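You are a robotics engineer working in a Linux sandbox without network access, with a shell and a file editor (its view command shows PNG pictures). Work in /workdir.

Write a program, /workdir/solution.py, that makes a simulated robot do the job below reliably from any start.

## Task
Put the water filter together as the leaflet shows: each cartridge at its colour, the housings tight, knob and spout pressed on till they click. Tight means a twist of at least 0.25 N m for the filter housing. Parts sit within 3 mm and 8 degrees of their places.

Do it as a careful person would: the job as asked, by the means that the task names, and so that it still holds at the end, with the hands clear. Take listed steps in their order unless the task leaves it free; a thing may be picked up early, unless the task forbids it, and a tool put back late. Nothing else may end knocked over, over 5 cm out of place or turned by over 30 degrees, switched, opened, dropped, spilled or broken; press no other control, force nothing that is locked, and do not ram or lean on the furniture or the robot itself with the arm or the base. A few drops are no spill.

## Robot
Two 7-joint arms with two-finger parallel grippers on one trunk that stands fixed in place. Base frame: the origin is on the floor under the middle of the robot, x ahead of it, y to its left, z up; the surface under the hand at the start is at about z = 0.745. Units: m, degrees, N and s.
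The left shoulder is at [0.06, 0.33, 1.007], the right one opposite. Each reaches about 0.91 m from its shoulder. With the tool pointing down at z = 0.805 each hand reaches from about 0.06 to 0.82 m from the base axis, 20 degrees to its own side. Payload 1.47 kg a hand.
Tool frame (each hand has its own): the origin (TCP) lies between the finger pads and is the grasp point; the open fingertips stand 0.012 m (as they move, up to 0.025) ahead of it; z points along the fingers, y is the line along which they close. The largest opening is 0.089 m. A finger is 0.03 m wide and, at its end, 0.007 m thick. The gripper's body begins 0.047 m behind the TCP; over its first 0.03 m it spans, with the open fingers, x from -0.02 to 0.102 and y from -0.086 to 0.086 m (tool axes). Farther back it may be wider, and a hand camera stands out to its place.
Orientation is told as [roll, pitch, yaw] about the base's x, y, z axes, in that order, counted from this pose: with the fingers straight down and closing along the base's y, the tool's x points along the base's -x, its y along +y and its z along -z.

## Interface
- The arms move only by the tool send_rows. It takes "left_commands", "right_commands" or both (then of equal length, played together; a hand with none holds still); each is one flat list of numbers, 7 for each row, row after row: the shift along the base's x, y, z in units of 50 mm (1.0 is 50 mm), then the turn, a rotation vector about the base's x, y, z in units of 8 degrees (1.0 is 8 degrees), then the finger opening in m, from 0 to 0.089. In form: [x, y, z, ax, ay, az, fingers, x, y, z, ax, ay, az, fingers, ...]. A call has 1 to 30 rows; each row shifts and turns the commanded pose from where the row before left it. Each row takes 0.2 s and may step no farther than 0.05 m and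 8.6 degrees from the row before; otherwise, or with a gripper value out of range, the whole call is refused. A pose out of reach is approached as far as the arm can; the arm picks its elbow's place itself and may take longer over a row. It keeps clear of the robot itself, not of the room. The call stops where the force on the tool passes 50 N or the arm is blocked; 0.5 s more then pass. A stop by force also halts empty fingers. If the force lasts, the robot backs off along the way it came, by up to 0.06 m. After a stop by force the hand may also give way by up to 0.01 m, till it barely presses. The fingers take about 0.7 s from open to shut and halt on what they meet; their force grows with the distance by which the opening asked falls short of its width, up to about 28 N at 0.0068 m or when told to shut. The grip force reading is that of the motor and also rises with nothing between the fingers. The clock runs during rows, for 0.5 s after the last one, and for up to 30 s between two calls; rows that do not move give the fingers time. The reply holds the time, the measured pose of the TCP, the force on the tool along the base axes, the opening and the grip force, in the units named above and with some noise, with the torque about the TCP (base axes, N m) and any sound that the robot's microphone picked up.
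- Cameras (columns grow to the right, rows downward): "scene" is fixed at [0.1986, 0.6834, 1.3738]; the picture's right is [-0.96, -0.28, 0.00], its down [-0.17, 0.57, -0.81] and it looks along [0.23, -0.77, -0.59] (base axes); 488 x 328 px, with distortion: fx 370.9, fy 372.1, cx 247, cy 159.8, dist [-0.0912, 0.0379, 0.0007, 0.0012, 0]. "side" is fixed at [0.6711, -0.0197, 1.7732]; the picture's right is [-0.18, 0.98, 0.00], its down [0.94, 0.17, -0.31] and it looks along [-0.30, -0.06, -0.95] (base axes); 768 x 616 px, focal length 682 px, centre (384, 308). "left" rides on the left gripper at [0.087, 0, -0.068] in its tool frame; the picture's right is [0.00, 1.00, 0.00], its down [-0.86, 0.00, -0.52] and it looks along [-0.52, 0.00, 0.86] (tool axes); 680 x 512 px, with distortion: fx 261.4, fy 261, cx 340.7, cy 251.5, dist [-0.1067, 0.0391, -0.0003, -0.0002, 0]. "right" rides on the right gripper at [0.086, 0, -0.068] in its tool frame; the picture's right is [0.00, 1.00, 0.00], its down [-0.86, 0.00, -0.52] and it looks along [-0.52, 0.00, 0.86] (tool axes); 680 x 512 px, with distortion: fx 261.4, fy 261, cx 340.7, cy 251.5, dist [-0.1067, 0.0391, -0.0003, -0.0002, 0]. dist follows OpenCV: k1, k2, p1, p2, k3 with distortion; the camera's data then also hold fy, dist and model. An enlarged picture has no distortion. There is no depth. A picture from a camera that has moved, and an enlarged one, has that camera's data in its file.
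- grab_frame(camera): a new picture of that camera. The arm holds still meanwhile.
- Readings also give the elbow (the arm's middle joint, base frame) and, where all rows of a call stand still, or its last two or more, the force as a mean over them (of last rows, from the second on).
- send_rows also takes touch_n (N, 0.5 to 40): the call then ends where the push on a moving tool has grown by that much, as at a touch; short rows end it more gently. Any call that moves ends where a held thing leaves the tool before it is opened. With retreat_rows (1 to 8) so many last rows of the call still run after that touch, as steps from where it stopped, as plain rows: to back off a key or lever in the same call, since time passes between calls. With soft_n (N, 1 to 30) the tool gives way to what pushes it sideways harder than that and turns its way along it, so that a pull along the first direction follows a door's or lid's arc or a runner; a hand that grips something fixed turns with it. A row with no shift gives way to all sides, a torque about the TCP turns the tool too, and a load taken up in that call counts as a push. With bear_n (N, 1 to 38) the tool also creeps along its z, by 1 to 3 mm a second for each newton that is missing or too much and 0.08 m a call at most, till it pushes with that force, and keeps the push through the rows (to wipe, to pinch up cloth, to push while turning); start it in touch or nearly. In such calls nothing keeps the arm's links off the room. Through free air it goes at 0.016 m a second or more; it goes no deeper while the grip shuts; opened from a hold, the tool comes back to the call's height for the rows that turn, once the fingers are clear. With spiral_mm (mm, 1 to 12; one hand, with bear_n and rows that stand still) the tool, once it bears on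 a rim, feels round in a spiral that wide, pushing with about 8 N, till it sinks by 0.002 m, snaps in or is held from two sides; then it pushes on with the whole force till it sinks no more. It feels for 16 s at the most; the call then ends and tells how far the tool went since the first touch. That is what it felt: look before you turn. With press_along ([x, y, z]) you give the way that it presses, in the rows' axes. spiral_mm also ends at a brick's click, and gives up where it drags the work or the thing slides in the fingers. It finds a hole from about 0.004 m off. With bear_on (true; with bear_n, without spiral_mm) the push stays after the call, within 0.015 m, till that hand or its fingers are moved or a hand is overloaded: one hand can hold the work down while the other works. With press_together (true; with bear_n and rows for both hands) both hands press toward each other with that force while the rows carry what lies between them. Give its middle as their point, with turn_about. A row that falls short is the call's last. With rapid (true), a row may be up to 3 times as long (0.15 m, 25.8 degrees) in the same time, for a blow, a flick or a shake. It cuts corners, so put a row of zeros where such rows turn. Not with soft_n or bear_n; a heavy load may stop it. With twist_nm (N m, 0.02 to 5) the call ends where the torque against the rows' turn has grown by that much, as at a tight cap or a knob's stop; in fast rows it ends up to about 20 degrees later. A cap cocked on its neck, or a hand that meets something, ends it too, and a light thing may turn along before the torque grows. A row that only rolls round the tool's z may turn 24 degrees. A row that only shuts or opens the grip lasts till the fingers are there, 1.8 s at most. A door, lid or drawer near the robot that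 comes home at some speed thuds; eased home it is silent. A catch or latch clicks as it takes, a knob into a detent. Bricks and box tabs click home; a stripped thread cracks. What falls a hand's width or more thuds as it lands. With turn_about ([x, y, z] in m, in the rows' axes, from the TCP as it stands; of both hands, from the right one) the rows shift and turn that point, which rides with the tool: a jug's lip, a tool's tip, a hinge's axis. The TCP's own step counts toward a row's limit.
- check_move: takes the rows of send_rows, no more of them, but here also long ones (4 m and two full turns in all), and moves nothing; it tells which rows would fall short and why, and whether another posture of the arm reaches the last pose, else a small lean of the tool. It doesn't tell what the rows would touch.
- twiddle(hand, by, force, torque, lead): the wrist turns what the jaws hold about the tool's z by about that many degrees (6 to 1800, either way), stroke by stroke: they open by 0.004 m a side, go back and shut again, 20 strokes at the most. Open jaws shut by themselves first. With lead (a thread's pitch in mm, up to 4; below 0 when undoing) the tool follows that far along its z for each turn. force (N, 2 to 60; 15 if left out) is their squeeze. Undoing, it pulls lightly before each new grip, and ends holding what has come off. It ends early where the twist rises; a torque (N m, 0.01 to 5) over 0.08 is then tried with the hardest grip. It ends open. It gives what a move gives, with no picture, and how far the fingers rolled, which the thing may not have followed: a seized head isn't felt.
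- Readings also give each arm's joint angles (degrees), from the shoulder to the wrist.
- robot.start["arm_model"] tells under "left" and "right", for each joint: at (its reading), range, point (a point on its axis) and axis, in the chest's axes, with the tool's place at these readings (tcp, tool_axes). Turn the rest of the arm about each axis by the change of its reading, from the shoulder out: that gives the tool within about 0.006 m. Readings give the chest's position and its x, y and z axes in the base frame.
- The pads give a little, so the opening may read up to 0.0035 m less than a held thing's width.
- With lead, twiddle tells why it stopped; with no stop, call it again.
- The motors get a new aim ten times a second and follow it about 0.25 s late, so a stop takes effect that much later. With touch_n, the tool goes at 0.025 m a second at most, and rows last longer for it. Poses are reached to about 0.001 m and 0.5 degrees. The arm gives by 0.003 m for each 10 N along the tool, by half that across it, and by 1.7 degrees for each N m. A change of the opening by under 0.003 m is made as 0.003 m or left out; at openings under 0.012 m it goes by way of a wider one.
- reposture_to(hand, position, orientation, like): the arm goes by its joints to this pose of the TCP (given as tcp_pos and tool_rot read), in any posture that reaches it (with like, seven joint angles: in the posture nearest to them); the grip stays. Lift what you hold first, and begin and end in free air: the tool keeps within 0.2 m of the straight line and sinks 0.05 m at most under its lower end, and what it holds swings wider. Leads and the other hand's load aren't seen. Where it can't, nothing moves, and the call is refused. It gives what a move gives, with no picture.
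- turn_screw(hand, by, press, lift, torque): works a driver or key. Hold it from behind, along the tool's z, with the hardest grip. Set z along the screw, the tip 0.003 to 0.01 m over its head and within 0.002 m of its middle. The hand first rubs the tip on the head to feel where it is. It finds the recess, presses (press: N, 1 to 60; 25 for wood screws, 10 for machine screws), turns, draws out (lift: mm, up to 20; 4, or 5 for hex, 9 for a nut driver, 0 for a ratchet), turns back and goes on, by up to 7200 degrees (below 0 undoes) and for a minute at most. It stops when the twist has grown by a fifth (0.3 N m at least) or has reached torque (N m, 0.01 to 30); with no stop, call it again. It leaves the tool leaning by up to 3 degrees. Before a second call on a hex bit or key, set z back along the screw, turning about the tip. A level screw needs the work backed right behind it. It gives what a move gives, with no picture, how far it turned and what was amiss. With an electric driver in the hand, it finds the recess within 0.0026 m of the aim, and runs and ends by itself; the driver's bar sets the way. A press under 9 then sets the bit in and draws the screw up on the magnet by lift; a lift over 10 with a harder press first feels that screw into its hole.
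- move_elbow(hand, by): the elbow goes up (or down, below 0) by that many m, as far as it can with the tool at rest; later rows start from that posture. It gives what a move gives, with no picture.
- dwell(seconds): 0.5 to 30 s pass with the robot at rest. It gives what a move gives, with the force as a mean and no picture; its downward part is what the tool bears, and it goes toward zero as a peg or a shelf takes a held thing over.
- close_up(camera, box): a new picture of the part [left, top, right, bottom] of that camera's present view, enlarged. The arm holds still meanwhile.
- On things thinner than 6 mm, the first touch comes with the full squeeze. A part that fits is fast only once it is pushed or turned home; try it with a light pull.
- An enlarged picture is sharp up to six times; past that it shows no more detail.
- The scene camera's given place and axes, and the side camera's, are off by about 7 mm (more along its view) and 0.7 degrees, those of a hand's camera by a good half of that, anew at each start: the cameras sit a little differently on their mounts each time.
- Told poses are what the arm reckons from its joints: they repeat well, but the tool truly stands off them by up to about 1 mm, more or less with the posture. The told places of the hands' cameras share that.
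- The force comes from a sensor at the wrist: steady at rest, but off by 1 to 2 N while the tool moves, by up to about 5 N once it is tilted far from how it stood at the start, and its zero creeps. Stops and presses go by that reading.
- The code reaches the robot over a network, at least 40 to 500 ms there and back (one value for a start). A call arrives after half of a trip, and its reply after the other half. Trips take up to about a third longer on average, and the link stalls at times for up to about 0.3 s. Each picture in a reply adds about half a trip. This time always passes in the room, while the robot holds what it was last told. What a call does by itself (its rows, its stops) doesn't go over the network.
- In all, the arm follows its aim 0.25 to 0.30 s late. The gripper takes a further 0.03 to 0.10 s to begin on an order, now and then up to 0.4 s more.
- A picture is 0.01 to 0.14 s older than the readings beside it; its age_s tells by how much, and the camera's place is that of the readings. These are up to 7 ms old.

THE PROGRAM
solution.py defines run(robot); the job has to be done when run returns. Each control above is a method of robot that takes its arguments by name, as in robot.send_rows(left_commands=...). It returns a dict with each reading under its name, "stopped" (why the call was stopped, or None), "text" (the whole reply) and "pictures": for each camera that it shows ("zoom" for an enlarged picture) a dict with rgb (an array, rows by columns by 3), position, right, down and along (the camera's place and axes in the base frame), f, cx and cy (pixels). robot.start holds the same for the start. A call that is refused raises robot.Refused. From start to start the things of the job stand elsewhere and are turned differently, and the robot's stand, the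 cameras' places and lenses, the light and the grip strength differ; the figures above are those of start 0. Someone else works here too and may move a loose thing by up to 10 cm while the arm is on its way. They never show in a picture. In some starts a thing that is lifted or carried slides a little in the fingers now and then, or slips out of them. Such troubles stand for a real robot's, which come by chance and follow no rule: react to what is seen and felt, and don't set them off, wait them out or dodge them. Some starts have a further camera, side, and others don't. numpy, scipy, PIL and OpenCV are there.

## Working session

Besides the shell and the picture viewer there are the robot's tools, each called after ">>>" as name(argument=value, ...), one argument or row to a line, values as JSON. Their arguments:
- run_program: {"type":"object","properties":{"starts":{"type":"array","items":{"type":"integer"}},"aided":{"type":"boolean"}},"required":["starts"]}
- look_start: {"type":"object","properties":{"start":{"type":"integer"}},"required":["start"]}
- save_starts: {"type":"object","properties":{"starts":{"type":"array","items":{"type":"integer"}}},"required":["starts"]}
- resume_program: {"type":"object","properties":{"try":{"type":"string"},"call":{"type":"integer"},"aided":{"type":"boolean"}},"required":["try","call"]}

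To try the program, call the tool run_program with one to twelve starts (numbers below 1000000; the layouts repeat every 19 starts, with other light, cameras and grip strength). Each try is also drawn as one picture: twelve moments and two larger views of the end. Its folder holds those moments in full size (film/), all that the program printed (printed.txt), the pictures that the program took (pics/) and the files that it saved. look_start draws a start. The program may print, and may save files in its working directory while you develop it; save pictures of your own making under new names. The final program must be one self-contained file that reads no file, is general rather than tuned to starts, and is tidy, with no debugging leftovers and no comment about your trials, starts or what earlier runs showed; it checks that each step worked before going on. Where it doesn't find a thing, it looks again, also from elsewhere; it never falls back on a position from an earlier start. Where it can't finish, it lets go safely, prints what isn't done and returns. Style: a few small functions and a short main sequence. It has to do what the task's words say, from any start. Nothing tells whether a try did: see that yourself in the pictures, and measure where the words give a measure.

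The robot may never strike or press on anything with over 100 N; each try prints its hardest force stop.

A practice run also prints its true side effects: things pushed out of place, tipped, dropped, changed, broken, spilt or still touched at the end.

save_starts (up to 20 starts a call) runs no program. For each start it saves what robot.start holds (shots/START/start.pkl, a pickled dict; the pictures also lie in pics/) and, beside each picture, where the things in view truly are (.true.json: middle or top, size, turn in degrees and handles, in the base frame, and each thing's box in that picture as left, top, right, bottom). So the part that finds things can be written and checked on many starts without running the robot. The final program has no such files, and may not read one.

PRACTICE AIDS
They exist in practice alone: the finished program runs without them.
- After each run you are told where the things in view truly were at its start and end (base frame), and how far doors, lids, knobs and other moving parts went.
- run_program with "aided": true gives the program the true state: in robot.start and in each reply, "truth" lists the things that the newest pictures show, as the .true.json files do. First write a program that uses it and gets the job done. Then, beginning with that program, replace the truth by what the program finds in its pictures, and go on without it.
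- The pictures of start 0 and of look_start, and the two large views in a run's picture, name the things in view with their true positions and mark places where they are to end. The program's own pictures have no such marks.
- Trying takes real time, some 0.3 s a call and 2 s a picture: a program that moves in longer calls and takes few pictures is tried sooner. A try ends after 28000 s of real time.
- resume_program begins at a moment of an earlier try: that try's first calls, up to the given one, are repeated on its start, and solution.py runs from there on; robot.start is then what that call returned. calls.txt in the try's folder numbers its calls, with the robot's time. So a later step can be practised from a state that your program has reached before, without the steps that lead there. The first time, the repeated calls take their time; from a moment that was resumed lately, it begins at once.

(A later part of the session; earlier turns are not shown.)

```bash
cd /workdir && cat src/d_shape.py src/e_parts.py
```

```text
# ---------------------------------------------------------------- shapes

def circle(radius, z, x=0.0, y=0.0, start=0.0, end=2 * np.pi):
    angles = np.linspace(start, end, int(24 + 1500 * radius))
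    return np.c_[x + radius * np.cos(angles), y + radius * np.sin(angles), z + 0 * angles]


def stroke(*corners, step=0.003):
    """Points along a line through these corners."""
    pieces = [np.linspace(a, b, int(np.linalg.norm(np.subtract(a, b)) / step) + 1, endpoint=False)
              for a, b in zip(corners, corners[1:])]
    return np.vstack(pieces + [corners[-1]])


def rectangle(x, y, z):
    return [stroke((x[i], y[0], z), (x[i], y[1], z)) for i in (0, 1)] + \
           [stroke((x[0], y[i], z), (x[1], y[i], z)) for i in (0, 1)]


def rod(radius, low, high, x=0.0, y=0.0):
    """An upright cylinder, as its two ends and its radius."""
    return x, y, low, x, y, high, radius


def hidden(points, eye, rods):
    """Which points lie behind one of the rods."""
    axes, lengths = unit(rods[:, 3:6] - rods[:, :3]), np.linalg.norm(rods[:, 3:6] - rods[:, :3], axis=1)
    start, way = points[:, None] - rods[:, :3], (eye - points)[:, None]
    height, climb = (start * axes).sum(-1), (way * axes).sum(-1) + 1e-9
    first, last = np.clip(np.sort([(3e-4 - height) / climb, (lengths - 3e-4 - height) / climb], 0), 0, 1)
    start, way = start - height[..., None] * axes, way - climb[..., None] * axes
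    nearest = np.clip(-(start * way).sum(-1) / (way * way).sum(-1), first, last)
    return np.any((first < last) & (np.linalg.norm(start + nearest[..., None] * way, axis=-1) < rods[:, 6] - 3e-4), 1)


class Shape:
    """A kind of thing: the rods that make it up, its sharp edges, the ways it may rest and its rounded top rims."""

    def __init__(self, name, rods, lines, rests, brims=()):
        self.name, self.rods, self.lines, self.rests, self.brims = name, np.array(rods), lines, rests, brims
        self.length = self.rods[:, 5].max()

    @cached_property
    def cloud(self):
        """Points that fill the rods."""
        ends, radius = self.rods[:, :6].reshape(-1, 3), self.rods[:, 6].max()
        points = grid(*np.c_[ends.min(0) - radius, ends.max(0) + radius], step=0.003)
        return points[hidden(points, points + 1e-6, self.rods + [0, 0, -0.001, 0, 0, 0.001, 0.001])]

    def outline(self, eye):
        """Points and tangents of the edges and of the rods' contours, as seen from `eye`."""
        lines, facing = list(self.lines), np.arctan2(eye[1], eye[0])
        for radius, z in self.brims:      # seen from above, only the far side of a rounded rim makes an edge
            near = np.arccos(min(1, radius / np.hypot(*eye[:2]))) * (eye[2] > z)
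            lines.append(circle(radius, z, start=facing + near, end=facing - near + 2 * np.pi))
        for a, b, radius in zip(self.rods[:, :3], self.rods[:, 3:6], self.rods[:, 6]):
            across = np.cross(unit(b - a), eye - a)
            sine = min(1, radius / np.linalg.norm(across))
            toward, across = np.cross(unit(across), unit(b - a)) * sine, unit(across) * np.sqrt(1 - sine ** 2)
            if sine < 0.8 and np.linalg.norm(b - a) > 0.005:
                lines += [stroke(a, b) + radius * (toward + side * across) for side in (1, -1)]
        return np.vstack([(line[1:] + line[:-1]) / 2 for line in lines]), \
            unit(np.vstack([np.diff(line, axis=0) for line in lines]))


class Thing:
    """A shape at a pose."""

    def __init__(self, shape, pose):
        self.shape, self.pose = shape, pose

    @property
    def rods(self):
        rods = self.shape.rods
        return np.c_[self.pose(rods[:, :3]), self.pose(rods[:, 3:6]), rods[:, 6]]

    @property
    def middle(self):
        return self.pose((0, 0, self.shape.length / 2))

    def match(self, view, reach, others=()):
        """Pairs the visible outline with edges in a picture; a list that is empty if too little is in sight."""
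        points, tangents = self.shape.outline(self.pose.inverse()(view.camera.p))
        rods = np.vstack([thing.rods for thing in (self, *others)])
        seen = view.sees(self.pose(points)) & ~hidden(self.pose(points), view.camera.p, rods)
        if seen.sum() < 12:
            return []
        return [(view, points[seen], *view.edges(self.pose(points[seen]), tangents[seen] @ self.pose.R.T, reach))]

    def adjust(self, matches, frame, spread, tolerance):
        """Brings the outline onto the matched edges; gives the share of it that then lies on them.

        `spread` tells how far the thing may shift along and turn about the axes of `frame`;
        six more numbers tell the same for the camera on its mount.
        """
        if not matches:
            return 0.0
        arm, start, spread = matches[0][0].arm, frame.inverse() @ self.pose, np.r_[spread, np.zeros(6)][:12]
        mount, free = arm.mount, np.eye(12)[spread > 0] * spread

        def misses(steps):
            self.pose, arm.mount = frame.nudged((steps @ free)[:6]) @ start, mount.nudged((steps @ free)[6:])
            return np.concatenate([np.where(found, ((view.project(self.pose(points)) - pixels) * normals).sum(1), 1)
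                                   for view, points, pixels, normals, found in matches]) / tolerance

        steps = np.zeros(len(free))
        for _ in range(5):
            miss = misses(steps)
            slopes = np.transpose([(misses(steps + 1e-3 * step) - miss) / 1e-3 for step in np.eye(len(free))])
            weighted = 0.2 * slopes.T / (1 + miss ** 2)
            steps -= np.linalg.solve(weighted @ slopes + np.eye(len(free)), weighted @ miss + steps)
        return np.mean(np.abs(misses(steps)) < 2)

    def fit(self, views, frame, spread, reach=0.003, others=()):
        """Matches and adjusts from coarse to fine."""
        fine = max(0.0007, 2 * np.linalg.norm(views[0].camera.p - self.pose.p) / views[0].focal[0])
        for reach in np.geomspace(max(reach, fine), fine, 4):
            support = self.adjust(sum((self.match(view, reach, others) for view in views), []), frame, spread, reach / 4)
        return support


# ---------------------------------------------------------------- the parts
# A mark is (colours, inside, outside): these colours show at the level points `inside`, and less at `outside`.
# A rest is (the shape's pose, the yaws to try, its marks about that pose's foot).

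def disc(z, outer, inner=0.0):
    points = grid((-outer, outer), (-outer, outer), (z, z), step=0.001)
    return points[np.abs(np.hypot(points[:, 0], points[:, 1]) - (outer + inner) / 2) <= (outer - inner) / 2]


def blob(colours, z, radius, hole=0.0):
    return colours, disc(z, radius, hole), disc(z, radius + 0.006, radius)


def patch(colours, z, x, y, rim=0.006):
    points = grid((x[0] - rim, x[1] + rim), (y[0] - rim, y[1] + rim), (z, z), step=rim / 4)
    inside = np.all((points[:, :2] >= (x[0], y[0])) & (points[:, :2] <= (x[1], y[1])), 1)
    return colours, points[inside], points[~inside]


def upright(z, *marks, yaws=(0,)):
    return Pose((0, 0, z)), yaws, marks


def lying(length, radius, *marks):
    return [(Pose((-length / 2, 0, TABLE + radius), euler(pitch=90)), range(yaw, yaw + 180, 6), marks) for yaw in (0, 180)]


def cartridge(name, side, top):
    return Shape(name, [rod(0.017, 0, 0.095)], [circle(0.017, 0), circle(0.017, 0.095), circle(0.0079, 0.095)],
                 [upright(TABLE, blob(top, 0.095, 0.017), blob(side, 0.05, 0.017), blob(side, 0.01, 0.017))])


PALE = "white grey"
BOSSES, KNOB_PIN, SPOUT_PIN = ((0, 0.085), (0, 0), (0, -0.085)), (-0.026, -0.163), (0.024, -0.163)
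POSTS = [(0.0195, 0, 0.0117, *boss) for boss in BOSSES] + [(0.006, 0.0117, 0.0282, *boss) for boss in BOSSES] + \
        [(0.004, 0, 0.0102, *KNOB_PIN), (0.005, 0, 0.014, *SPOUT_PIN)]
MANIFOLD = Shape(
    "manifold", [rod(*post) for post in POSTS],
    [circle(radius, top, x, y) for radius, _, top, x, y in POSTS] +
    [line for _, y in BOSSES for line in rectangle((-0.044, -0.030), (y - 0.025, y + 0.025), 0)],
    [upright(TABLE + 0.030, patch(PALE, 0, (-0.05, 0.05), (-0.195, 0.125)),
             ("blue glass", *(np.vstack([points + (*boss, 0) for boss in BOSSES]) for points in blob("", 0.024, 0.007)[1:])),
             yaws=range(-90, 90, 2))])
RING = Shape("ring", [rod(0.0275, 0, 0.004)], [circle(0.0275, 0), circle(0.0275, 0.004), circle(0.0215, 0.004)],
             [upright(TABLE + 0.011, blob("red", 0.002, 0.0275, 0.0215),
                      ("red", disc(0.002, 0.0275, 0.0215), disc(0.002, 0.018)))])
CARTRIDGES = {"white": cartridge("sediment cartridge", PALE, PALE),
              "black": cartridge("carbon cartridge", "black", "black grey"),
              "orange": cartridge("ceramic cartridge", "orange", "orange tan")}
STOPPER = Shape("stopper", [rod(0.0192, 0.007, 0.0097), rod(0.007, 0.0097, 0.0233)],
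                [circle(0.0192, 0.007), circle(0.0192, 0.0097), circle(0.017, 0.0123), circle(0.007, 0.0233)],
                [upright(TABLE, blob("blue", 0.01, 0.019))])
HOUSING = Shape("housing", [rod(0.0272, 0, 0.0126), rod(0.0244, 0.0126, 0.1382)],
                [circle(0.0272, 0), circle(0.0272, 0.0126), circle(0.0245, 0.1226)],
                [upright(TABLE, blob(PALE, 0.138, 0.0245), blob("glass", 0.07, 0.024), blob("glass " + PALE, 0.008, 0.027)),
                 *lying(0.14, 0.026, patch("glass", 0, (-0.056, 0.05), (-0.023, 0.023)),
                        patch(PALE, 0.012, (0.052, 0.07), (-0.022, 0.022)),
                        patch(PALE, 0.012, (-0.07, -0.058), (-0.024, 0.024)))], brims=[(0.0246, 0.1382)])
KNOB = Shape("knob", [rod(0.013, 0, 0.018)], [circle(0.013, 0), circle(0.013, 0.018), circle(0.011, 0.02)],
             [upright(TABLE, blob("green", 0.012, 0.013))])
PIPE = [(0, 0, 0.025)] + [(0.03 - 0.03 * np.cos(a), 0, 0.124 + 0.03 * np.sin(a)) for a in np.linspace(0, np.pi, 9)] + \
       [(0.06, 0, 0.117)]
SPOUT = Shape("spout", [rod(0.0106, 0, 0.025)] + [(*a, *b, 0.006) for a, b in zip(PIPE, PIPE[1:])],
              [circle(0.0106, 0.025), circle(0.006, 0.117, 0.06)],
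              [(Pose((0, 0, TABLE + 0.010), euler(pitch=2)), range(yaw, yaw + 30, 3),
                [patch(PALE, -0.005, (-0.029, 0.056), (-0.033, 0.033))]) for yaw in range(0, 360, 30)])
BOARD = [(0, -0.21, 0), (0.19, -0.21, 0.265), (0.19, 0.21, 0.265), (0, 0.21, 0)]
LEAFLET = Shape("leaflet", [rod(0.001, 0, 0.001)], [stroke(BOARD[i - 1], BOARD[i], step=0.01) for i in (0, 1, 3)],
                [upright(TABLE, (PALE, grid((0, 0.14), (-0.21, 0.21), (0, 0), step=0.004), np.vstack(
                    [grid(x, y, (0, 0), step=0.004) for x, y in (((-0.012, 0), (-0.21, 0.21)), ((0, 0.02), (0.21, 0.25)),
                                                                 ((0, 0.02), (-0.25, -0.21)))])), yaws=range(-30, 30, 2))])


def plane(views, colours, xs, ys, z):
    """A map of how much these colours show at a level plane, as a mean over the views."""
    points = np.dstack(np.meshgrid(xs, ys, z, indexing="ij"))
    seen = [view.sees(points) for view in views]
    shares = [view.sample(sum(view.shares[name] for name in colours.split()), view.project(points)) for view in views]
    return np.float32(np.sum(np.multiply(seen, shares), 0) / np.maximum(np.sum(seen, 0), 1))


def scan(views, shape, low, high, step, count=1, apart=0.025):
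    """The best matches of a shape's marks between two corners, as (score, thing), best first."""
    found = []
    for rest, yaws, marks in shape.rests:
        rim = int(max(np.hypot(*points[:, :2].T).max() for _, _, points in marks) / step) + 2
        xs, ys = (np.arange(low[i] - rim * step, high[i] + rim * step, step) for i in (0, 1))
        scores, bins = 1, (np.arange(-rim, rim + 2) - 0.5) * step
        for colours, *sides in marks:
            picture = plane(views, colours, xs, ys, rest.p[2] + sides[0][0, 2])
            kernels = [np.subtract(*(np.histogram2d(*(side @ euler(yaw).T)[:, :2].T, bins)[0] / len(side) for side in sides))
                       for yaw in yaws]
            scores *= np.clip([cv2.filter2D(picture, -1, kernel)[rim:-rim, rim:-rim] for kernel in kernels], 0.01, 1)
        best = scores.max(0) ** (1 / len(marks))
        for _ in range(count):
            i, j = np.unravel_index(best.argmax(), best.shape)
            pose = Pose((xs[i + rim], ys[j + rim], 0), euler(yaws[scores[:, i, j].argmax()])) @ rest
            found.append((best[i, j], Thing(shape, pose)))
            cv2.circle(best, (j, i), int(apart / step), -1, -1)
    return sorted(found, key=lambda pair: -pair[0])
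```

```bash
cd /workdir && cat src/f_bench.py src/g_plan.py
```

```text
# ---------------------------------------------------------------- the bench

KIT = {RING: 3, STOPPER: 3, HOUSING: 3, KNOB: 1, SPOUT: 1, **{shape: 1 for shape in list(CARTRIDGES.values())[::-1]}}
ON_TABLE = (0.003, 0.003, 0, 0, 0, 0.05)      # how a thing on the table may differ from a first guess


def likely(views, candidates, others=(), reach=0.005):
    """Fits the candidates of a scan to the edges in the views; gives the likely ones, best first."""
    ranked = [(score, thing.fit(views, Pose(thing.middle), ON_TABLE, reach, others), thing)
              for score, thing in candidates if score > 0.15]
    return [thing for _, support, thing in sorted(ranked, key=lambda r: -r[0] * r[1] ** 2) if support > 0.35]


def leaflet_clouds(views, low):
    """Points on each leaflet that leans at the back of the table."""
    board = grid((0, 1), (-0.21, 0.21), step=0.015) @ [np.subtract(BOARD[1], BOARD[0]), (0, 1, 0)]
    for score, leaflet in scan(views, LEAFLET, low, (0.93, 0.75), 0.004, 2, apart=0.35):
        if score > 0.55:
            leaflet.fit(views, leaflet.pose, (0.005, 0.01, 0, 0, 0, 0.03), reach=0.015)
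            yield leaflet.pose(board)


def overlap(thing, other):
    """Whether two things would take up the same room."""
    return np.mean(cKDTree(other.pose(other.shape.cloud)).query(thing.pose(thing.shape.cloud))[0] < 0.003) > 0.08


@cache
def gripper_cloud(opening):
    """Points that fill the gripper, its camera and the wrist, in the tool frame."""
    tip, half = fingertip(opening), opening / 2
    finger = np.vstack([grid((-0.015, 0.015), (half, half + 0.007), (tip - 0.009, tip), step=0.006),
                        grid((-0.015, 0.015), (half, half + 0.013), (tip - 0.039, tip - 0.009), step=0.008),
                        stroke((0, half + 0.020, tip - 0.040), (0, half + 0.046, -0.062), step=0.006),
                        grid((-0.007, 0.007), (half + 0.030, half + 0.046), (-0.080, -0.060), step=0.008)])
    body = grid((-0.037, 0.037), (-0.051, 0.051), (-0.156, -0.046), step=0.015)
    body[:, 0] *= np.interp(body[:, 2], (-0.156, -0.046), (1, 0.68))
    return np.vstack([finger, finger * [1, -1, 1], body,
                      grid((-0.056, -0.03), (-0.018, 0.018), (-0.12, -0.08), step=0.014),
                      grid((0.073, 0.108), (-0.013, 0.013), (-0.097, -0.064), step=0.013),
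                      stroke((0.09, 0, -0.097), (0.04, 0, -0.15), step=0.01),
                      *(circle(0.05, z)[::4] for z in np.arange(-0.29, -0.15, 0.02))])


class Bench:
    """The table with all that is on it, and the two arms that work there."""

    def __init__(self, robot):
        self.arms = Arm(robot, "left"), Arm(robot, "right")
        self.manifold, self.loose, self.fitted = None, [], []
        self.corner, self.wall, self.clutter = None, -0.35, np.zeros((0, 3))

    def survey(self):
        """Pictures of the whole table, from two sides with each hand."""
        views = []
        for arm in self.arms:
            self.rise(arm)
            arm.grip(0.012)
        for x, y, z, yaw, pitch in ((0.60, 0.20, 1.09, 180, 15), (0.40, 0.17, 1.11, 20, 0)):
            for arm in sorted(self.arms, key=lambda arm: arm.side * arm.pose.p[1]):
                arm.swing(Pose((x, arm.side * y, z), tool_axes(arm.side * yaw, pitch)))
                arm.go(arm.pose)
            views += [arm.look(close=False) for arm in self.arms]
        return views

    def find_edges(self, views):
        """Finds the table's front edge and the wall beside its right edge."""
        xs, ys = np.arange(0.2, 1.0, 0.004), np.arange(-0.7, 0.7, 0.004)
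        cloth = plane(views, "table", xs, ys, TABLE) > 0.4
        self.corner = np.array([xs[np.argmax(cloth.mean(1) > 0.2)], ys[np.argmax(cloth.mean(0) > 0.2)]])
        self.wall = self.corner[1] - 0.03

    def take_stock(self, views):
        """Finds the parts that are not fitted yet, and what else stands on the table."""
        self.find_edges(views)
        self.loose = []
        for shape, count in KIT.items():
            count -= sum(thing.shape is shape for thing in self.fitted)
            for thing in likely(views, scan(views, shape, self.corner, (0.88, 0.55), 0.003, count + 3) if count else []):
                if count and not any(overlap(thing, other) for other in self.loose + self.fitted):
                    self.loose.append(thing)
                    count -= 1
        self.map_clutter(views)

    def map_clutter(self, views):
        """Notes whatever else is in the way: what all views show to stand on the table, and the leaflets."""
        xs, ys = np.arange(self.corner[0] + 0.012, 1.0, 0.004), np.arange(self.corner[1] + 0.012, 0.7, 0.004)
        known = cKDTree(np.vstack([thing.pose(thing.shape.cloud) for thing in self.others()]))
        clouds, filled = [], np.ones((len(xs), len(ys)), bool)
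        for z in TABLE + np.arange(0.008, 0.2, 0.008):
            colours = "black red orange tan brown blue" + " white grey" * int(z < TABLE + 0.01)
            filled = (plane(views, colours, xs, ys, z) > 0.8) & (cv2.dilate(np.uint8(filled), None) > 0)
            points = np.dstack(np.meshgrid(xs, ys, z, indexing="ij"))
            filled[filled] = known.query(points[filled], distance_upper_bound=0.012)[0] > 1
            clouds.append(points[filled])
        self.clutter = np.vstack([*clouds, self.manifold.pose(grid((-0.05, 0.05), (-0.195, 0.125), (-0.028, 0), step=0.005)),
                                  *leaflet_clouds(views, (self.manifold.pose.p[0] + 0.07, ys[0]))])

    def others(self, *apart):
        return [thing for thing in (self.manifold, *self.loose, *self.fitted) if thing not in apart]

    def obstacles(self, *apart):
        """Points that fill everything on the table but these things."""
        return np.vstack([self.clutter] + [thing.pose(thing.shape.cloud) for thing in self.others(*apart)])

    def way_up(self, arm, pose, load=None):
        """The poses that lead from this one to where the arm can swing freely with its load."""
        load, way = load or arm.held, [pose]
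        while way[-1].p[2] < max(1.05, 0.97 + (load.shape.length if load else 0)):
            pose = way[-1] + 0.025 * UP
            while arm.stretch(pose) > REACH:
                pose += 0.004 * unit((arm.shoulder - pose.p) * [1, 1, 0])
            way.append(pose)
        return way + [way[-1] + (0, max(0, self.wall + 0.17 - way[-1].p[1]), 0)]

    def rise(self, arm):
        way = self.way_up(arm, arm.pose)
        if np.linalg.norm(way[-1].p - way[0].p) > 0.01:
            arm.go(*way[1:])

    def travel(self, arm, pose):
        """Goes to a pose by way of the free air above the table."""
        self.rise(arm)
        way = self.way_up(arm, pose)
        arm.swing(way[-1])
        arm.go(*way[-2::-1])

    def make_room(self, worker):
        """Parks the other arm out of the way."""
        for arm in self.arms:
            park = Pose((0.28, 0.42 if arm.side > 0 else self.wall + 0.18, 1.12), tool_axes(arm.side * 70))
            if arm is not worker and np.linalg.norm(arm.pose.p - park.p) > 0.02:
                self.travel(arm, park)

    def calibrate(self, arm):
        """Finds how the camera truly sits on the hand, from views of the manifold all round."""
        self.make_room(arm)
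        views, matches = [], []
        for yaw, aside, height in ((45, 0, 0.19), (135, 0.11, 0.25), (225, 0, 0.19), (315, 0.11, 0.21)):
            middle = self.manifold.pose((0, arm.side * aside - 0.01, 0))
            R = tool_axes(heading(middle - arm.shoulder) + arm.side * yaw)
            arm.swing(self.way_up(arm, Pose(middle + 0.03 * R[:, 0] + height * UP, R))[-1])
            arm.go(arm.pose + (middle[2] + height - arm.pose.p[2]) * UP)
            views.append(arm.look())
            _, seen = scan(views[-1:], MANIFOLD, self.manifold.pose.p - 0.02, self.manifold.pose.p + 0.02, 0.002)[0]
            seen.fit(views[-1:], seen.pose, (0.005, 0.005, 0.005, 0.005, 0.005, 0.03), 0.005, self.loose)
            matches += seen.match(views[-1], 0.001, self.loose)
            self.rise(arm)
        spread = (0.005, 0.005, 0, 0, 0, 0.03, 0.005, 0.005, 0.005, 0.008, 0.008, 0.008)
        for tolerance in (0.01, 0.003, 0.001):
            self.manifold.adjust(matches, self.manifold.pose, spread, tolerance)
        if self.manifold.fit(views, self.manifold.pose, spread, 0.001, self.loose) < 0.4:
            raise Trouble(f"the {arm.name} camera does not show the manifold clearly")
        arm.doubt = 0.003


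# ---------------------------------------------------------------- choosing grasps

class Grip:
    """A way to hold a shape: where the fingertips lie on it, and their gap when shut on it and when open."""

    def __init__(self, point, width, opening, lean=0, spin=0, aside=0.0):
        sine, tip = np.sin(np.radians(lean)), fingertip(width)
        tips, lift = ((-0.02 * sine, aside, tip), 0.007 * abs(sine)) if abs(lean) < 45 else ((0, 0, tip - 0.008), 0)
        self.width, self.opening = width, opening
        self.hold = Pose(tips, tool_axes(spin, lean).T) @ Pose(-lift * UP - point)      # the shape's pose on the tool


LEANS, SIDEWAYS = (0, -12, 12, -24, 24), (90, -90, 75, -75, 105, -105)
GRIPS = {RING: [Grip((0, 0, 0.0003), 0.011, 0.020, aside=0.0216)],
         STOPPER: [Grip((0, 0, 0.0145), 0.014, 0.034, lean) for lean in LEANS],
         HOUSING: [Grip((0, 0, 0.117), 0.049, 0.068, lean) for lean in LEANS] +
                  [Grip((0, 0, 0.062), 0.048, 0.064, lean) for lean in SIDEWAYS],
         KNOB: [Grip((0, 0, 0.005), 0.026, 0.044, lean) for lean in LEANS],
         SPOUT: [Grip((0.03, 0, 0.103), 0.072, 0.089, lean, spin) for lean in LEANS for spin in (90, 270)],
         **{shape: [Grip((0, 0, 0.065), 0.034, 0.054, lean) for lean in LEANS] for shape in CARTRIDGES.values()}}
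PUSHES = {KNOB: [Grip((0, 0, 0.02), 0, 0, lean) for lean in LEANS[:3]],
          SPOUT: [Grip((0.03, 0, 0.16), 0, 0, 0, spin) for spin in range(0, 360, 45)]}


def standoff(thing, hold):
    """How far the tool has to draw back to be clear of a thing and have it in view."""
    return 0.06 - hold(thing.shape.cloud)[:, 2].min()


def stance(bench, arm, thing, hold, opening, obstacles, lift=0.03):
    """The cost of having a thing in this hold where it is, and the best twist about the thing's axis for that."""
    options, back = [], standoff(thing, hold)
    for spin in (0,) if thing.shape is SPOUT else range(0, 360, 10):
        pose = thing.pose @ Pose(R=euler(spin)) @ hold.inverse()
        tilt, stretch = angle(pose.axis, -UP), max(map(arm.stretch, (pose, pose.back(back), pose + lift * UP)))
        if tilt < 62 and stretch < REACH:
            options.append((tilt / 15 + max(0, stretch - 0.58) / 0.03 + abs(arm.bearings(pose)[1]) / 120, spin, pose))
    best, hand = (np.inf, None), gripper_cloud(opening)
    for cost, spin, pose in sorted(options, key=lambda option: option[0]):
        if cost < best[0]:
            way, floor = bench.way_up(arm, pose, thing), pose(hand)[:, 2].min()
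            points = np.vstack([place(hand) for place in (*way[:7:2], pose.back(back / 2), pose.back(back))] +
                               [(place @ hold)(thing.shape.cloud[::9]) for place in way[1:]
                                if np.linalg.norm((place.p - pose.p)[:2]) > 0.003])
            near = obstacles[(obstacles[:, 2] > floor - 0.001) & (np.linalg.norm(obstacles - pose.p, axis=1) < 0.35)]
            gap = min(0.025, points[:, 1].min() - bench.wall, cKDTree(near).query(points, distance_upper_bound=0.03)[0].min())
            cost += (0.025 - gap) / 0.004
            if cost < best[0] and gap > 0.001 and floor > TABLE:
                low, high = arm.posture(pose), arm.posture(way[-1])
                if low is not None and high is not None and np.abs(low - high).max() < 1.5:
                    best = cost, Pose(R=euler(spin))
    return best


def choose(bench, things, grips, arms, seat=None, more=()):
    """The best thing, arm, grip and tool pose in the thing's frame; if it can be, one that also serves at the seat."""
    options = []
    for thing in things:
        obstacles = np.vstack([bench.obstacles(thing), *more])
        for arm, grip in product(arms, grips):
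            cost, twist = stance(bench, arm, thing, grip.hold, grip.opening, obstacles)
            if twist and cost < min([option[0] for option in options] + [np.inf]):
                cost += min(20, seat.stance(bench, arm, grip, grip.hold, thing)[0]) if seat else 0
                options.append((cost, thing, arm, grip, twist @ grip.hold.inverse()))
    if not options:
        raise Trouble("no hand can get at it")
    return min(options, key=lambda option: option[0])[1:]


class Seat:
    """Where a shape is let go: at `offset` from `base`, after going down over it by `depth`; it then sinks by `drop`."""

    def __init__(self, shape, base, offset, depth, drop=0.0, yaw=0):
        self.shape, self.base, self.offset = shape, base, Pose(offset, euler(yaw))
        self.hover, self.drop = depth + 0.02, drop
        self.part, self.fast = Thing(shape, self.pose), False

    @property
    def pose(self):
        return self.base.pose @ self.offset

    def stance(self, bench, arm, grip, hold, *apart):
        obstacles = bench.obstacles(self.base, *apart)
        return stance(bench, arm, Thing(self.shape, self.pose), hold, grip.opening, obstacles, self.hover)
```

```bash
cd /workdir && cat src/h_work.py src/i_main.py; cat dev/hooks.py dev/t_main.py; cat dev/n.sh
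```

```text
# ---------------------------------------------------------------- handling

IN_HAND = (0.002, 0.001, 0.002, 0.01, 0.04, 0.02)      # how a held thing may differ from a first guess
LEVEL = (0.002, 0.002, 0, 0, 0, 0.002)                 # the same for a thing whose height is known


def approach(bench, arm, thing, grasp, opening):
    """Brings the hand to where it has a thing in view and can go straight in to the grasp."""
    bench.make_room(arm)
    arm.grip(opening)
    bench.travel(arm, (thing.pose @ grasp).back(standoff(thing, grasp.inverse())))


def find_again(bench, arm, thing):
    """Looks closely for a thing on the table; tells whether it lies about as expected."""
    views, before, middle = [arm.look(close=thing.shape.length < 0.1)], thing.pose, thing.middle
    candidates = [(0.5, Thing(thing.shape, before))] + scan(views, thing.shape, middle - 0.04, middle + 0.04, 0.002)
    found = likely(views, candidates, bench.others(thing))
    if not found:
        raise Trouble("it is not where it was")
    thing.pose = found[0].pose
    return np.linalg.norm(thing.pose.p - before.p) < 0.01 and np.abs(thing.pose.R - before.R).max() < 0.2


def close_in(arm, thing, grasp):
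    """Goes straight in to a grasp, feeling for anything in the way."""
    pose = thing.pose @ grasp
    arm.settle(pose.back(standoff(thing, grasp.inverse()) - 0.02))
    if not arm.move(pose.back(0.005), touch_n=5):
        arm.move(pose, step=0.002, touch_n=5)
    if np.linalg.norm(pose.p - arm.pose.p) > 0.003:
        raise Trouble("the fingers met something on the way in")


def seize(arm, thing, grip, grasp):
    close_in(arm, thing, grasp)
    if abs(arm.grip(0) - grip.width) > 0.004:
        arm.grip(grip.opening)
        raise Trouble("the fingers did not close on it")
    arm.held, arm.hold, arm.style, arm.origin = thing, arm.pose.inverse() @ thing.pose, grip, thing.pose


def let_go(arm):
    """Opens the fingers and draws back; gives the thing that was held."""
    thing, arm.held = arm.held, None
    thing.pose = arm.pose @ arm.hold
    arm.grip(min(arm.style.opening, arm.style.width * 1.45))
    arm.go(arm.pose.back(standoff(thing, arm.hold)), step=0.015)
    return thing


def take(bench, seat):
    """Picks up a part for a seat; gives the arm that holds it."""
    things = [thing for thing in bench.loose if thing.shape is seat.shape]
    if not things:
        raise Trouble("it is not in sight")
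    for _ in range(3):
        thing, arm, grip, grasp = choose(bench, things, GRIPS[seat.shape], bench.arms, seat)
        approach(bench, arm, thing, grasp, grip.opening)
        if find_again(bench, arm, thing):
            seize(arm, thing, grip, grasp)
            bench.loose.remove(thing)
            bench.rise(arm)
            return arm
    raise Trouble("it does not show clearly")


def hand_over(bench, giver, seat):
    """Holds out a part that was lying, for the other hand to take it by its top; gives that arm."""
    taker, thing = bench.arms[giver is bench.arms[0]], giver.held
    meetings = []
    for yaw in (90, 70, 110):
        thing.pose = Pose((0.42, 0, 1.04), euler(taker.side * yaw, 45)) @ Pose((0, 0, -thing.shape.length / 2))
        cost, twist = stance(bench, giver, thing, giver.hold, 0.089, bench.obstacles())
        meetings.append((cost + abs(yaw - 90) / 20, thing.pose @ (twist or Pose())))
    thing.pose = min(meetings, key=lambda meeting: meeting[0])[1]
    offer = thing.pose @ giver.hold.inverse()
    _, _, grip, grasp = choose(bench, [thing], GRIPS[thing.shape][:len(LEANS)], [taker], seat, [offer(gripper_cloud(0.07))])
    bench.travel(giver, offer)
    taker.grip(grip.opening)
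    taker.swing((thing.pose @ grasp).back(0.2))
    taker.go((thing.pose @ grasp).back(standoff(thing, grip.hold)))
    if thing.fit([taker.look()], Pose(offer.p), (0.004,) * 3 + (0.04,) * 3, 0.006) < 0.3:
        raise Trouble("it does not sit in the fingers as it should")
    seize(taker, thing, grip, grasp)
    let_go(giver)
    return taker


def line_up(bench, arm, seat, twist):
    """Hovers over a seat and lines the held part up with it by sight; gives the tool's pose at the seat."""
    part = arm.held
    for _ in range(4):
        view, part.pose = arm.look(), arm.pose @ arm.hold
        if part.fit([view], arm.pose, IN_HAND) < 0.4:
            raise Trouble("it does not sit in the fingers as it should")
        if seat.base.fit([view], Pose(seat.pose.p), LEVEL, others=bench.others(seat.base) + [part]) < 0.3:
            raise Trouble(f"the {seat.base.shape.name} does not show clearly")
        arm.hold = arm.pose.inverse() @ part.pose
        goal = seat.pose @ twist @ arm.hold.inverse()
        arm.settle(goal + seat.hover * UP)
        if np.linalg.norm(arm.pose.p - view.tool.p) < 0.0015:
            break
    return goal


def lower(arm, goal):
    """Pushes the held part down into its seat, feeling round for the way in if it stays on a rim."""
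    for feel in ({}, {}, dict(spiral_mm=4), dict(spiral_mm=6)):
        arm.move(arm.pose + min(0, goal.p[2] - arm.pose.p[2]) * UP, step=0.002, touch_n=4)
        arm.send([np.zeros(6)] * 10, bear_n=15, press_along=[0, 0, -1], **feel)
        if arm.pose.p[2] < goal.p[2] + 0.002:
            return
    raise Trouble("it does not go into its seat")


def check_seated(bench, arm, part, pose):
    """Makes sure by sight that a part has come to rest at this pose."""
    part.pose = pose
    support = part.fit([arm.look()], pose, ON_TABLE, others=bench.others(part))
    if support < 0.35 or np.linalg.norm(part.pose.p - pose.p) > 0.003:
        raise Trouble("it does not sit in its place")


def put(bench, arm, seat):
    """Brings the held part to its seat and lets go of it there."""
    bench.make_room(arm)
    _, twist = seat.stance(bench, arm, arm.style, arm.hold)
    if not twist:
        raise Trouble("this hand does not reach its place")
    bench.travel(arm, seat.pose @ twist @ arm.hold.inverse() + seat.hover * UP)
    goal = line_up(bench, arm, seat, twist)
    if seat.drop:
        arm.move(goal, step=0.002, touch_n=3)
    else:
        lower(arm, goal)
    let_go(arm)
    check_seated(bench, arm, seat.part, seat.pose + -seat.drop * UP)
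    bench.fitted.append(seat.part)


def set_down(bench, arm):
    """Puts the held part on a free spot, as nearly upright as the grip allows, or else back where it came from."""
    part, obstacles = arm.held, bench.obstacles()
    spots = grid((bench.corner[0] + 0.08, 0.64), (bench.wall + 0.15, 0.33), step=0.03)
    room = np.minimum(cKDTree(obstacles[:, :2]).query(spots)[0], 0.11) - 0.02 * np.abs(spots[:, 1])
    poses = [Pose((*spot, 0), euler(yaw)) @ rest for rest, _, _ in part.shape.rests if rest.p[2] == TABLE
             for spot in spots[np.argsort(-room)[:6]] for yaw in (0,)]
    for pose in poses + [arm.origin]:
        _, twist = stance(bench, arm, Thing(part.shape, pose), arm.hold, arm.style.opening, obstacles)
        if twist:
            break
    goal = pose @ (twist or Pose()) @ arm.hold.inverse()
    bench.make_room(arm)
    bench.travel(arm, goal + 0.04 * UP)
    arm.move(goal + -0.005 * UP, step=0.002, touch_n=4)
    bench.loose.append(let_go(arm))


def screw(bench, housing):
    """Screws a housing that stands on its boss down till it is tight."""
    _, arm, grip, grasp = choose(bench, [housing], GRIPS[HOUSING][:1], bench.arms)
    approach(bench, arm, housing, grasp, grip.opening)
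    check_seated(bench, arm, housing, housing.pose)
    close_in(arm, housing, grasp)
    for _ in range(3):
        if "torque" in str(arm.call("twiddle", hand=arm.name, by=1440, force=25, torque=0.4, lead=3)):
            break
    else:
        raise Trouble("it does not get tight")
    arm.grip(grip.opening)
    arm.go(arm.pose.back(standoff(housing, grip.hold)))
    check_seated(bench, arm, housing, housing.pose + -0.0088 * UP)


def press(bench, part):
    """Pushes a part home with the shut fingertips, harder and harder, till it clicks."""
    _, arm, grip, grasp = choose(bench, [part], PUSHES[part.shape], bench.arms)
    approach(bench, arm, part, grasp, 0)
    check_seated(bench, arm, part, part.pose)
    pose, clicks, tare = part.pose @ grasp, arm.clicks, arm.read("wrist_force")
    arm.go(pose + 0.01 * UP)
    arm.move(pose + -0.004 * UP, step=0.001, touch_n=3)
    while arm.clicks == clicks and (arm.read("wrist_force") - tare)[2] < 44 and arm.pose.p[2] > pose.p[2] - 0.006:
        push = arm.read("wrist_force") - tare
        if arm.send([np.r_[push[:2] * 5e-5, -0.0006, 0, 0, 0]] * 2):
            break
    arm.go(pose.back(standoff(part, grip.hold)))
    if arm.clicks == clicks:
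        raise Trouble("it does not click")
    check_seated(bench, arm, part, part.pose)


# ---------------------------------------------------------------- the job

def read_labels(views, manifold):
    """The colours of the labels beside the three bosses."""
    labels = [manifold.pose(grid((-0.040, -0.034), (y - 0.018, y + 0.018), (0, 0), step=0.003)) for _, y in BOSSES]

    def amount(colour, points):
        return sum(np.sum(view.sample(view.shares[colour], view.project(points)[None]) * view.sees(points)) for view in views)
    return max(permutations(CARTRIDGES), key=lambda colours: sum(map(amount, colours, labels)))


def prepare(bench):
    """Finds everything; gives the seats in the order of the leaflet."""
    views = bench.survey()
    bench.find_edges(views)
    bench.manifold = manifold = scan(views, MANIFOLD, bench.corner, (0.75, 0.3), 0.003)[0][1]
    for arm in bench.arms:
        bench.calibrate(arm)
    bench.take_stock(views)
    cartridges = [Seat(CARTRIDGES[colour], manifold, (*boss, 0.012), 0.018)
                  for boss, colour in zip(BOSSES, read_labels(views, manifold))]
    return [*(Seat(RING, manifold, (*boss, 0.0232), 0.008, drop=0.0232) for boss in BOSSES), *cartridges,
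            *(Seat(STOPPER, seat.part, (0, 0, 0.088), 0.007) for seat in cartridges),
            *(Seat(HOUSING, manifold, (*boss, 0.0128), 0.113) for boss in BOSSES),
            Seat(KNOB, manifold, (*KNOB_PIN, 0), 0.012), Seat(SPOUT, manifold, (*SPOUT_PIN, 0), 0.016, yaw=-90)]


def install(bench, seat):
    """Brings a part to its seat, unless it is there already, and makes it fast."""
    clicks = sum(arm.clicks for arm in bench.arms)
    if seat.part not in bench.fitted:
        arm = take(bench, seat)
        if arm.hold.axis[2] > -0.7:
            arm = hand_over(bench, arm, seat)
        put(bench, arm, seat)
    if seat.shape is HOUSING:
        screw(bench, seat.part)
    if seat.shape in PUSHES and clicks == sum(arm.clicks for arm in bench.arms):
        press(bench, seat.part)
    seat.fast = True


def clear_hands(bench):
    """Lets go of whatever is held, safely, and lifts both hands away."""
    for arm in sorted(bench.arms, key=lambda arm: arm.held is not None):
        if arm.held and arm.grip(0) > arm.style.width / 2:
            set_down(bench, arm)
        arm.held = None
        if arm.pose.axis[2] > -0.85:
            arm.go(arm.pose.back(0.08))
        bench.rise(arm)


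def run(robot):
    bench, seats = Bench(robot), []
    for attempt in range(8):
        try:
            if attempt:
                clear_hands(bench)
            if attempt and seats:
                bench.take_stock(bench.survey())
            seats = seats or prepare(bench)
            for seat in seats:
                if not seat.fast:
                    install(bench, seat)
            break
        except Trouble as trouble:
            print("Trouble:", trouble)
    clear_hands(bench)
    if not seats or not all(seat.fast for seat in seats):
        print("Not done:", ", ".join(seat.shape.name for seat in seats if not seat.fast) or "all of it")
# ---- development hooks
import pickle, time
LOG=[]; NOTES=[]; B=[None]; CALLS=[0]
def now(): return max(a.state['time_s'] for a in B[0].arms)
def note(*a): NOTES.append(f'{now():.0f} c{CALLS[0]} '+' '.join(str(x) for x in a))
_vinit=View.__init__
def vinit(self,arm,picture):
    _vinit(self,arm,picture); self.index=len(LOG); CALLS[0]+=1
    LOG.append(dict({k:v for k,v in picture.items() if k!='rgb'},jpg=cv2.imencode('.png',picture['rgb'])[1],arm=arm.name,p=arm.pose.p,R=arm.pose.R,opening=self.opening,mount=(arm.mount.p,arm.mount.R),t=arm.state['time_s'],fits=[]))
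View.__init__=vinit
_fit=Thing.fit
def fit(self,views,*a,**k):
    p0=self.pose; s=_fit(self,views,*a,**k)
    if len(views)==1:
        LOG[views[0].index]['fits'].append((self.shape.name,(p0.p,p0.R),(self.pose.p,self.pose.R),s))
        import sys; who=sys._getframe(1).f_code.co_name
        if who not in('<listcomp>','likely'): note('  fit',who,f'v{views[0].index}',self.shape.name[:9],f'{s:.2f}','d',((self.pose.p-p0.p)*1000).round(1),'r',Rotation.from_matrix(self.pose.R@p0.R.T).as_rotvec(degrees=True).round(1),'at',self.pose.p.round(4))
    return s
Thing.fit=fit
_call=Arm.call
def call(self,control,**k):
    CALLS[0]+=1; t=self.state['time_s']; s=_call(self,control,**k)
    opt={a:b for a,b in k.items() if a in('touch_n','bear_n','spiral_mm','by')}
    if s or opt or self.state.get('heard') or np.abs(self.read('wrist_force')).max()>6: note('  ',self.name[0],control,opt,self.pose.p.round(4),'F',self.read('wrist_force'),'o',self.read('opening'),str(s or '')[:110],self.state.get('heard') or '')
    return s
Arm.call=call
def trace(name):
    f=globals()[name]
    def g(*a,**k):
        t0=time.process_time(); r=f(*a,**k); x=''
        if name=='choose': x=f'{r[0].shape.name} {r[0].middle.round(3)} {r[1].name} tilt {angle((r[0].pose@r[3]).axis,-UP):.0f} roll {r[1].bearings(r[0].pose@r[3])[1]:.0f} cpu {time.process_time()-t0:.1f}'
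        if name=='find_again': x=f'{r} v{len(LOG)-1} {a[2].pose.p.round(4)} '+' '.join(f'{f[3]:.2f}' for f in LOG[-1]['fits'])
        if name=='seize': x=f'{a[0].read("opening")} {a[0].hold.p.round(4)}'
        if name=='lower': x=f'{((a[0].pose.p-a[1].p)*1000).round(1)}'
        note(name,x); return r
    globals()[name]=g
for n in('choose','find_again','seize','lower','hand_over','put','screw','press'): trace(n)
def dump(**more):
    b=B[0]; more.update(mounts={a.name:(a.mount.p,a.mount.R) for a in b.arms},manifold=b.manifold and (b.manifold.pose.p,b.manifold.pose.R))
    pickle.dump(LOG,open('log.pkl','wb')); pickle.dump(more,open('more.pkl','wb')); open('notes.txt','w').write('\n'.join(NOTES)+'\n')
_run=run; _Bench=Bench.__init__
def binit(self,robot): _Bench(self,robot); B[0]=self
Bench.__init__=binit
_print=print; SEEN=[]
def print(*a):
    import traceback,sys
    tb=sys.exc_info()[2]; where='>'.join(f.name for f in traceback.extract_tb(tb) if f.name not in('g','run','install')) if tb else ''
    note('#####',*a,where); _print(f'{now():.0f}',' '.join(map(str,a)).replace('; the commanded pose is now the measured one','')[:110],where,'|',CUR[0])
    if tb:
        SEEN.append((CUR[0],where))
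        if SEEN.count(SEEN[-1])>=MAXREP: raise SystemError('stop')
CUR=['']; MAXREP=2
_install=install
def install(bench,seat):
    CUR[0]=f'{seat.shape.name[:4]}{seat.offset.p[1]:+.2f}' if seat.shape is not STOPPER else 'stop-'+seat.base.shape.name[:3]; note('=====',CUR[0]); _install(bench,seat)
_ts=Bench.take_stock
def ts(self,V):
    _ts(self,V); note('stock',f'v{V[0].index}',[(t.shape.name[:3],*t.middle.round(3).tolist(),int(angle(t.pose.axis,UP))) for t in self.loose])
Bench.take_stock=ts
def run(robot):
    try: _run(robot)
    except SystemError: pass
    finally: dump()
# n.sh RUN FROM TO  (time range)
awk -v a=$2 -v b=$3 '$1>=a && $1<=b' /workdir/runs/$1/notes.txt | grep -v "send_rows {'touch_n': 5}.*o 0.[0-9]*  *$" | sed -e 's/; the command.*//; s/stopped in row/row/; s/ (\(left\|right\) hand)//; s/the force on the tool changed by as much as was asked/TOUCH/; s/send_rows //; s/  */ /g' | cut -c1-${4:-170}
```

```bash
cd /workdir && ls runs | tail -10; for s in 0 3 7 12 16; do echo "== $s"; grep -n "===== knob" runs/016_start$s/notes.txt | head -3; done
```

```text
015_start11
015_start16
015_start2
015_start5
016_start0
016_start12
016_start16
016_start2
016_start3
016_start7
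== 0
226:1138 c523 ===== knob-0.16
270:1275 c604 ===== knob-0.16
== 3
238:1139 c547 ===== knob-0.16
== 7
216:1120 c490 ===== knob-0.16
264:1264 c578 ===== knob-0.16
289:1340 c624 ===== knob-0.16
== 12
239:1261 c576 ===== knob-0.16
280:1390 c655 ===== knob-0.16
== 16
214:1143 c491 ===== knob-0.16
250:1263 c559 ===== knob-0.16
```

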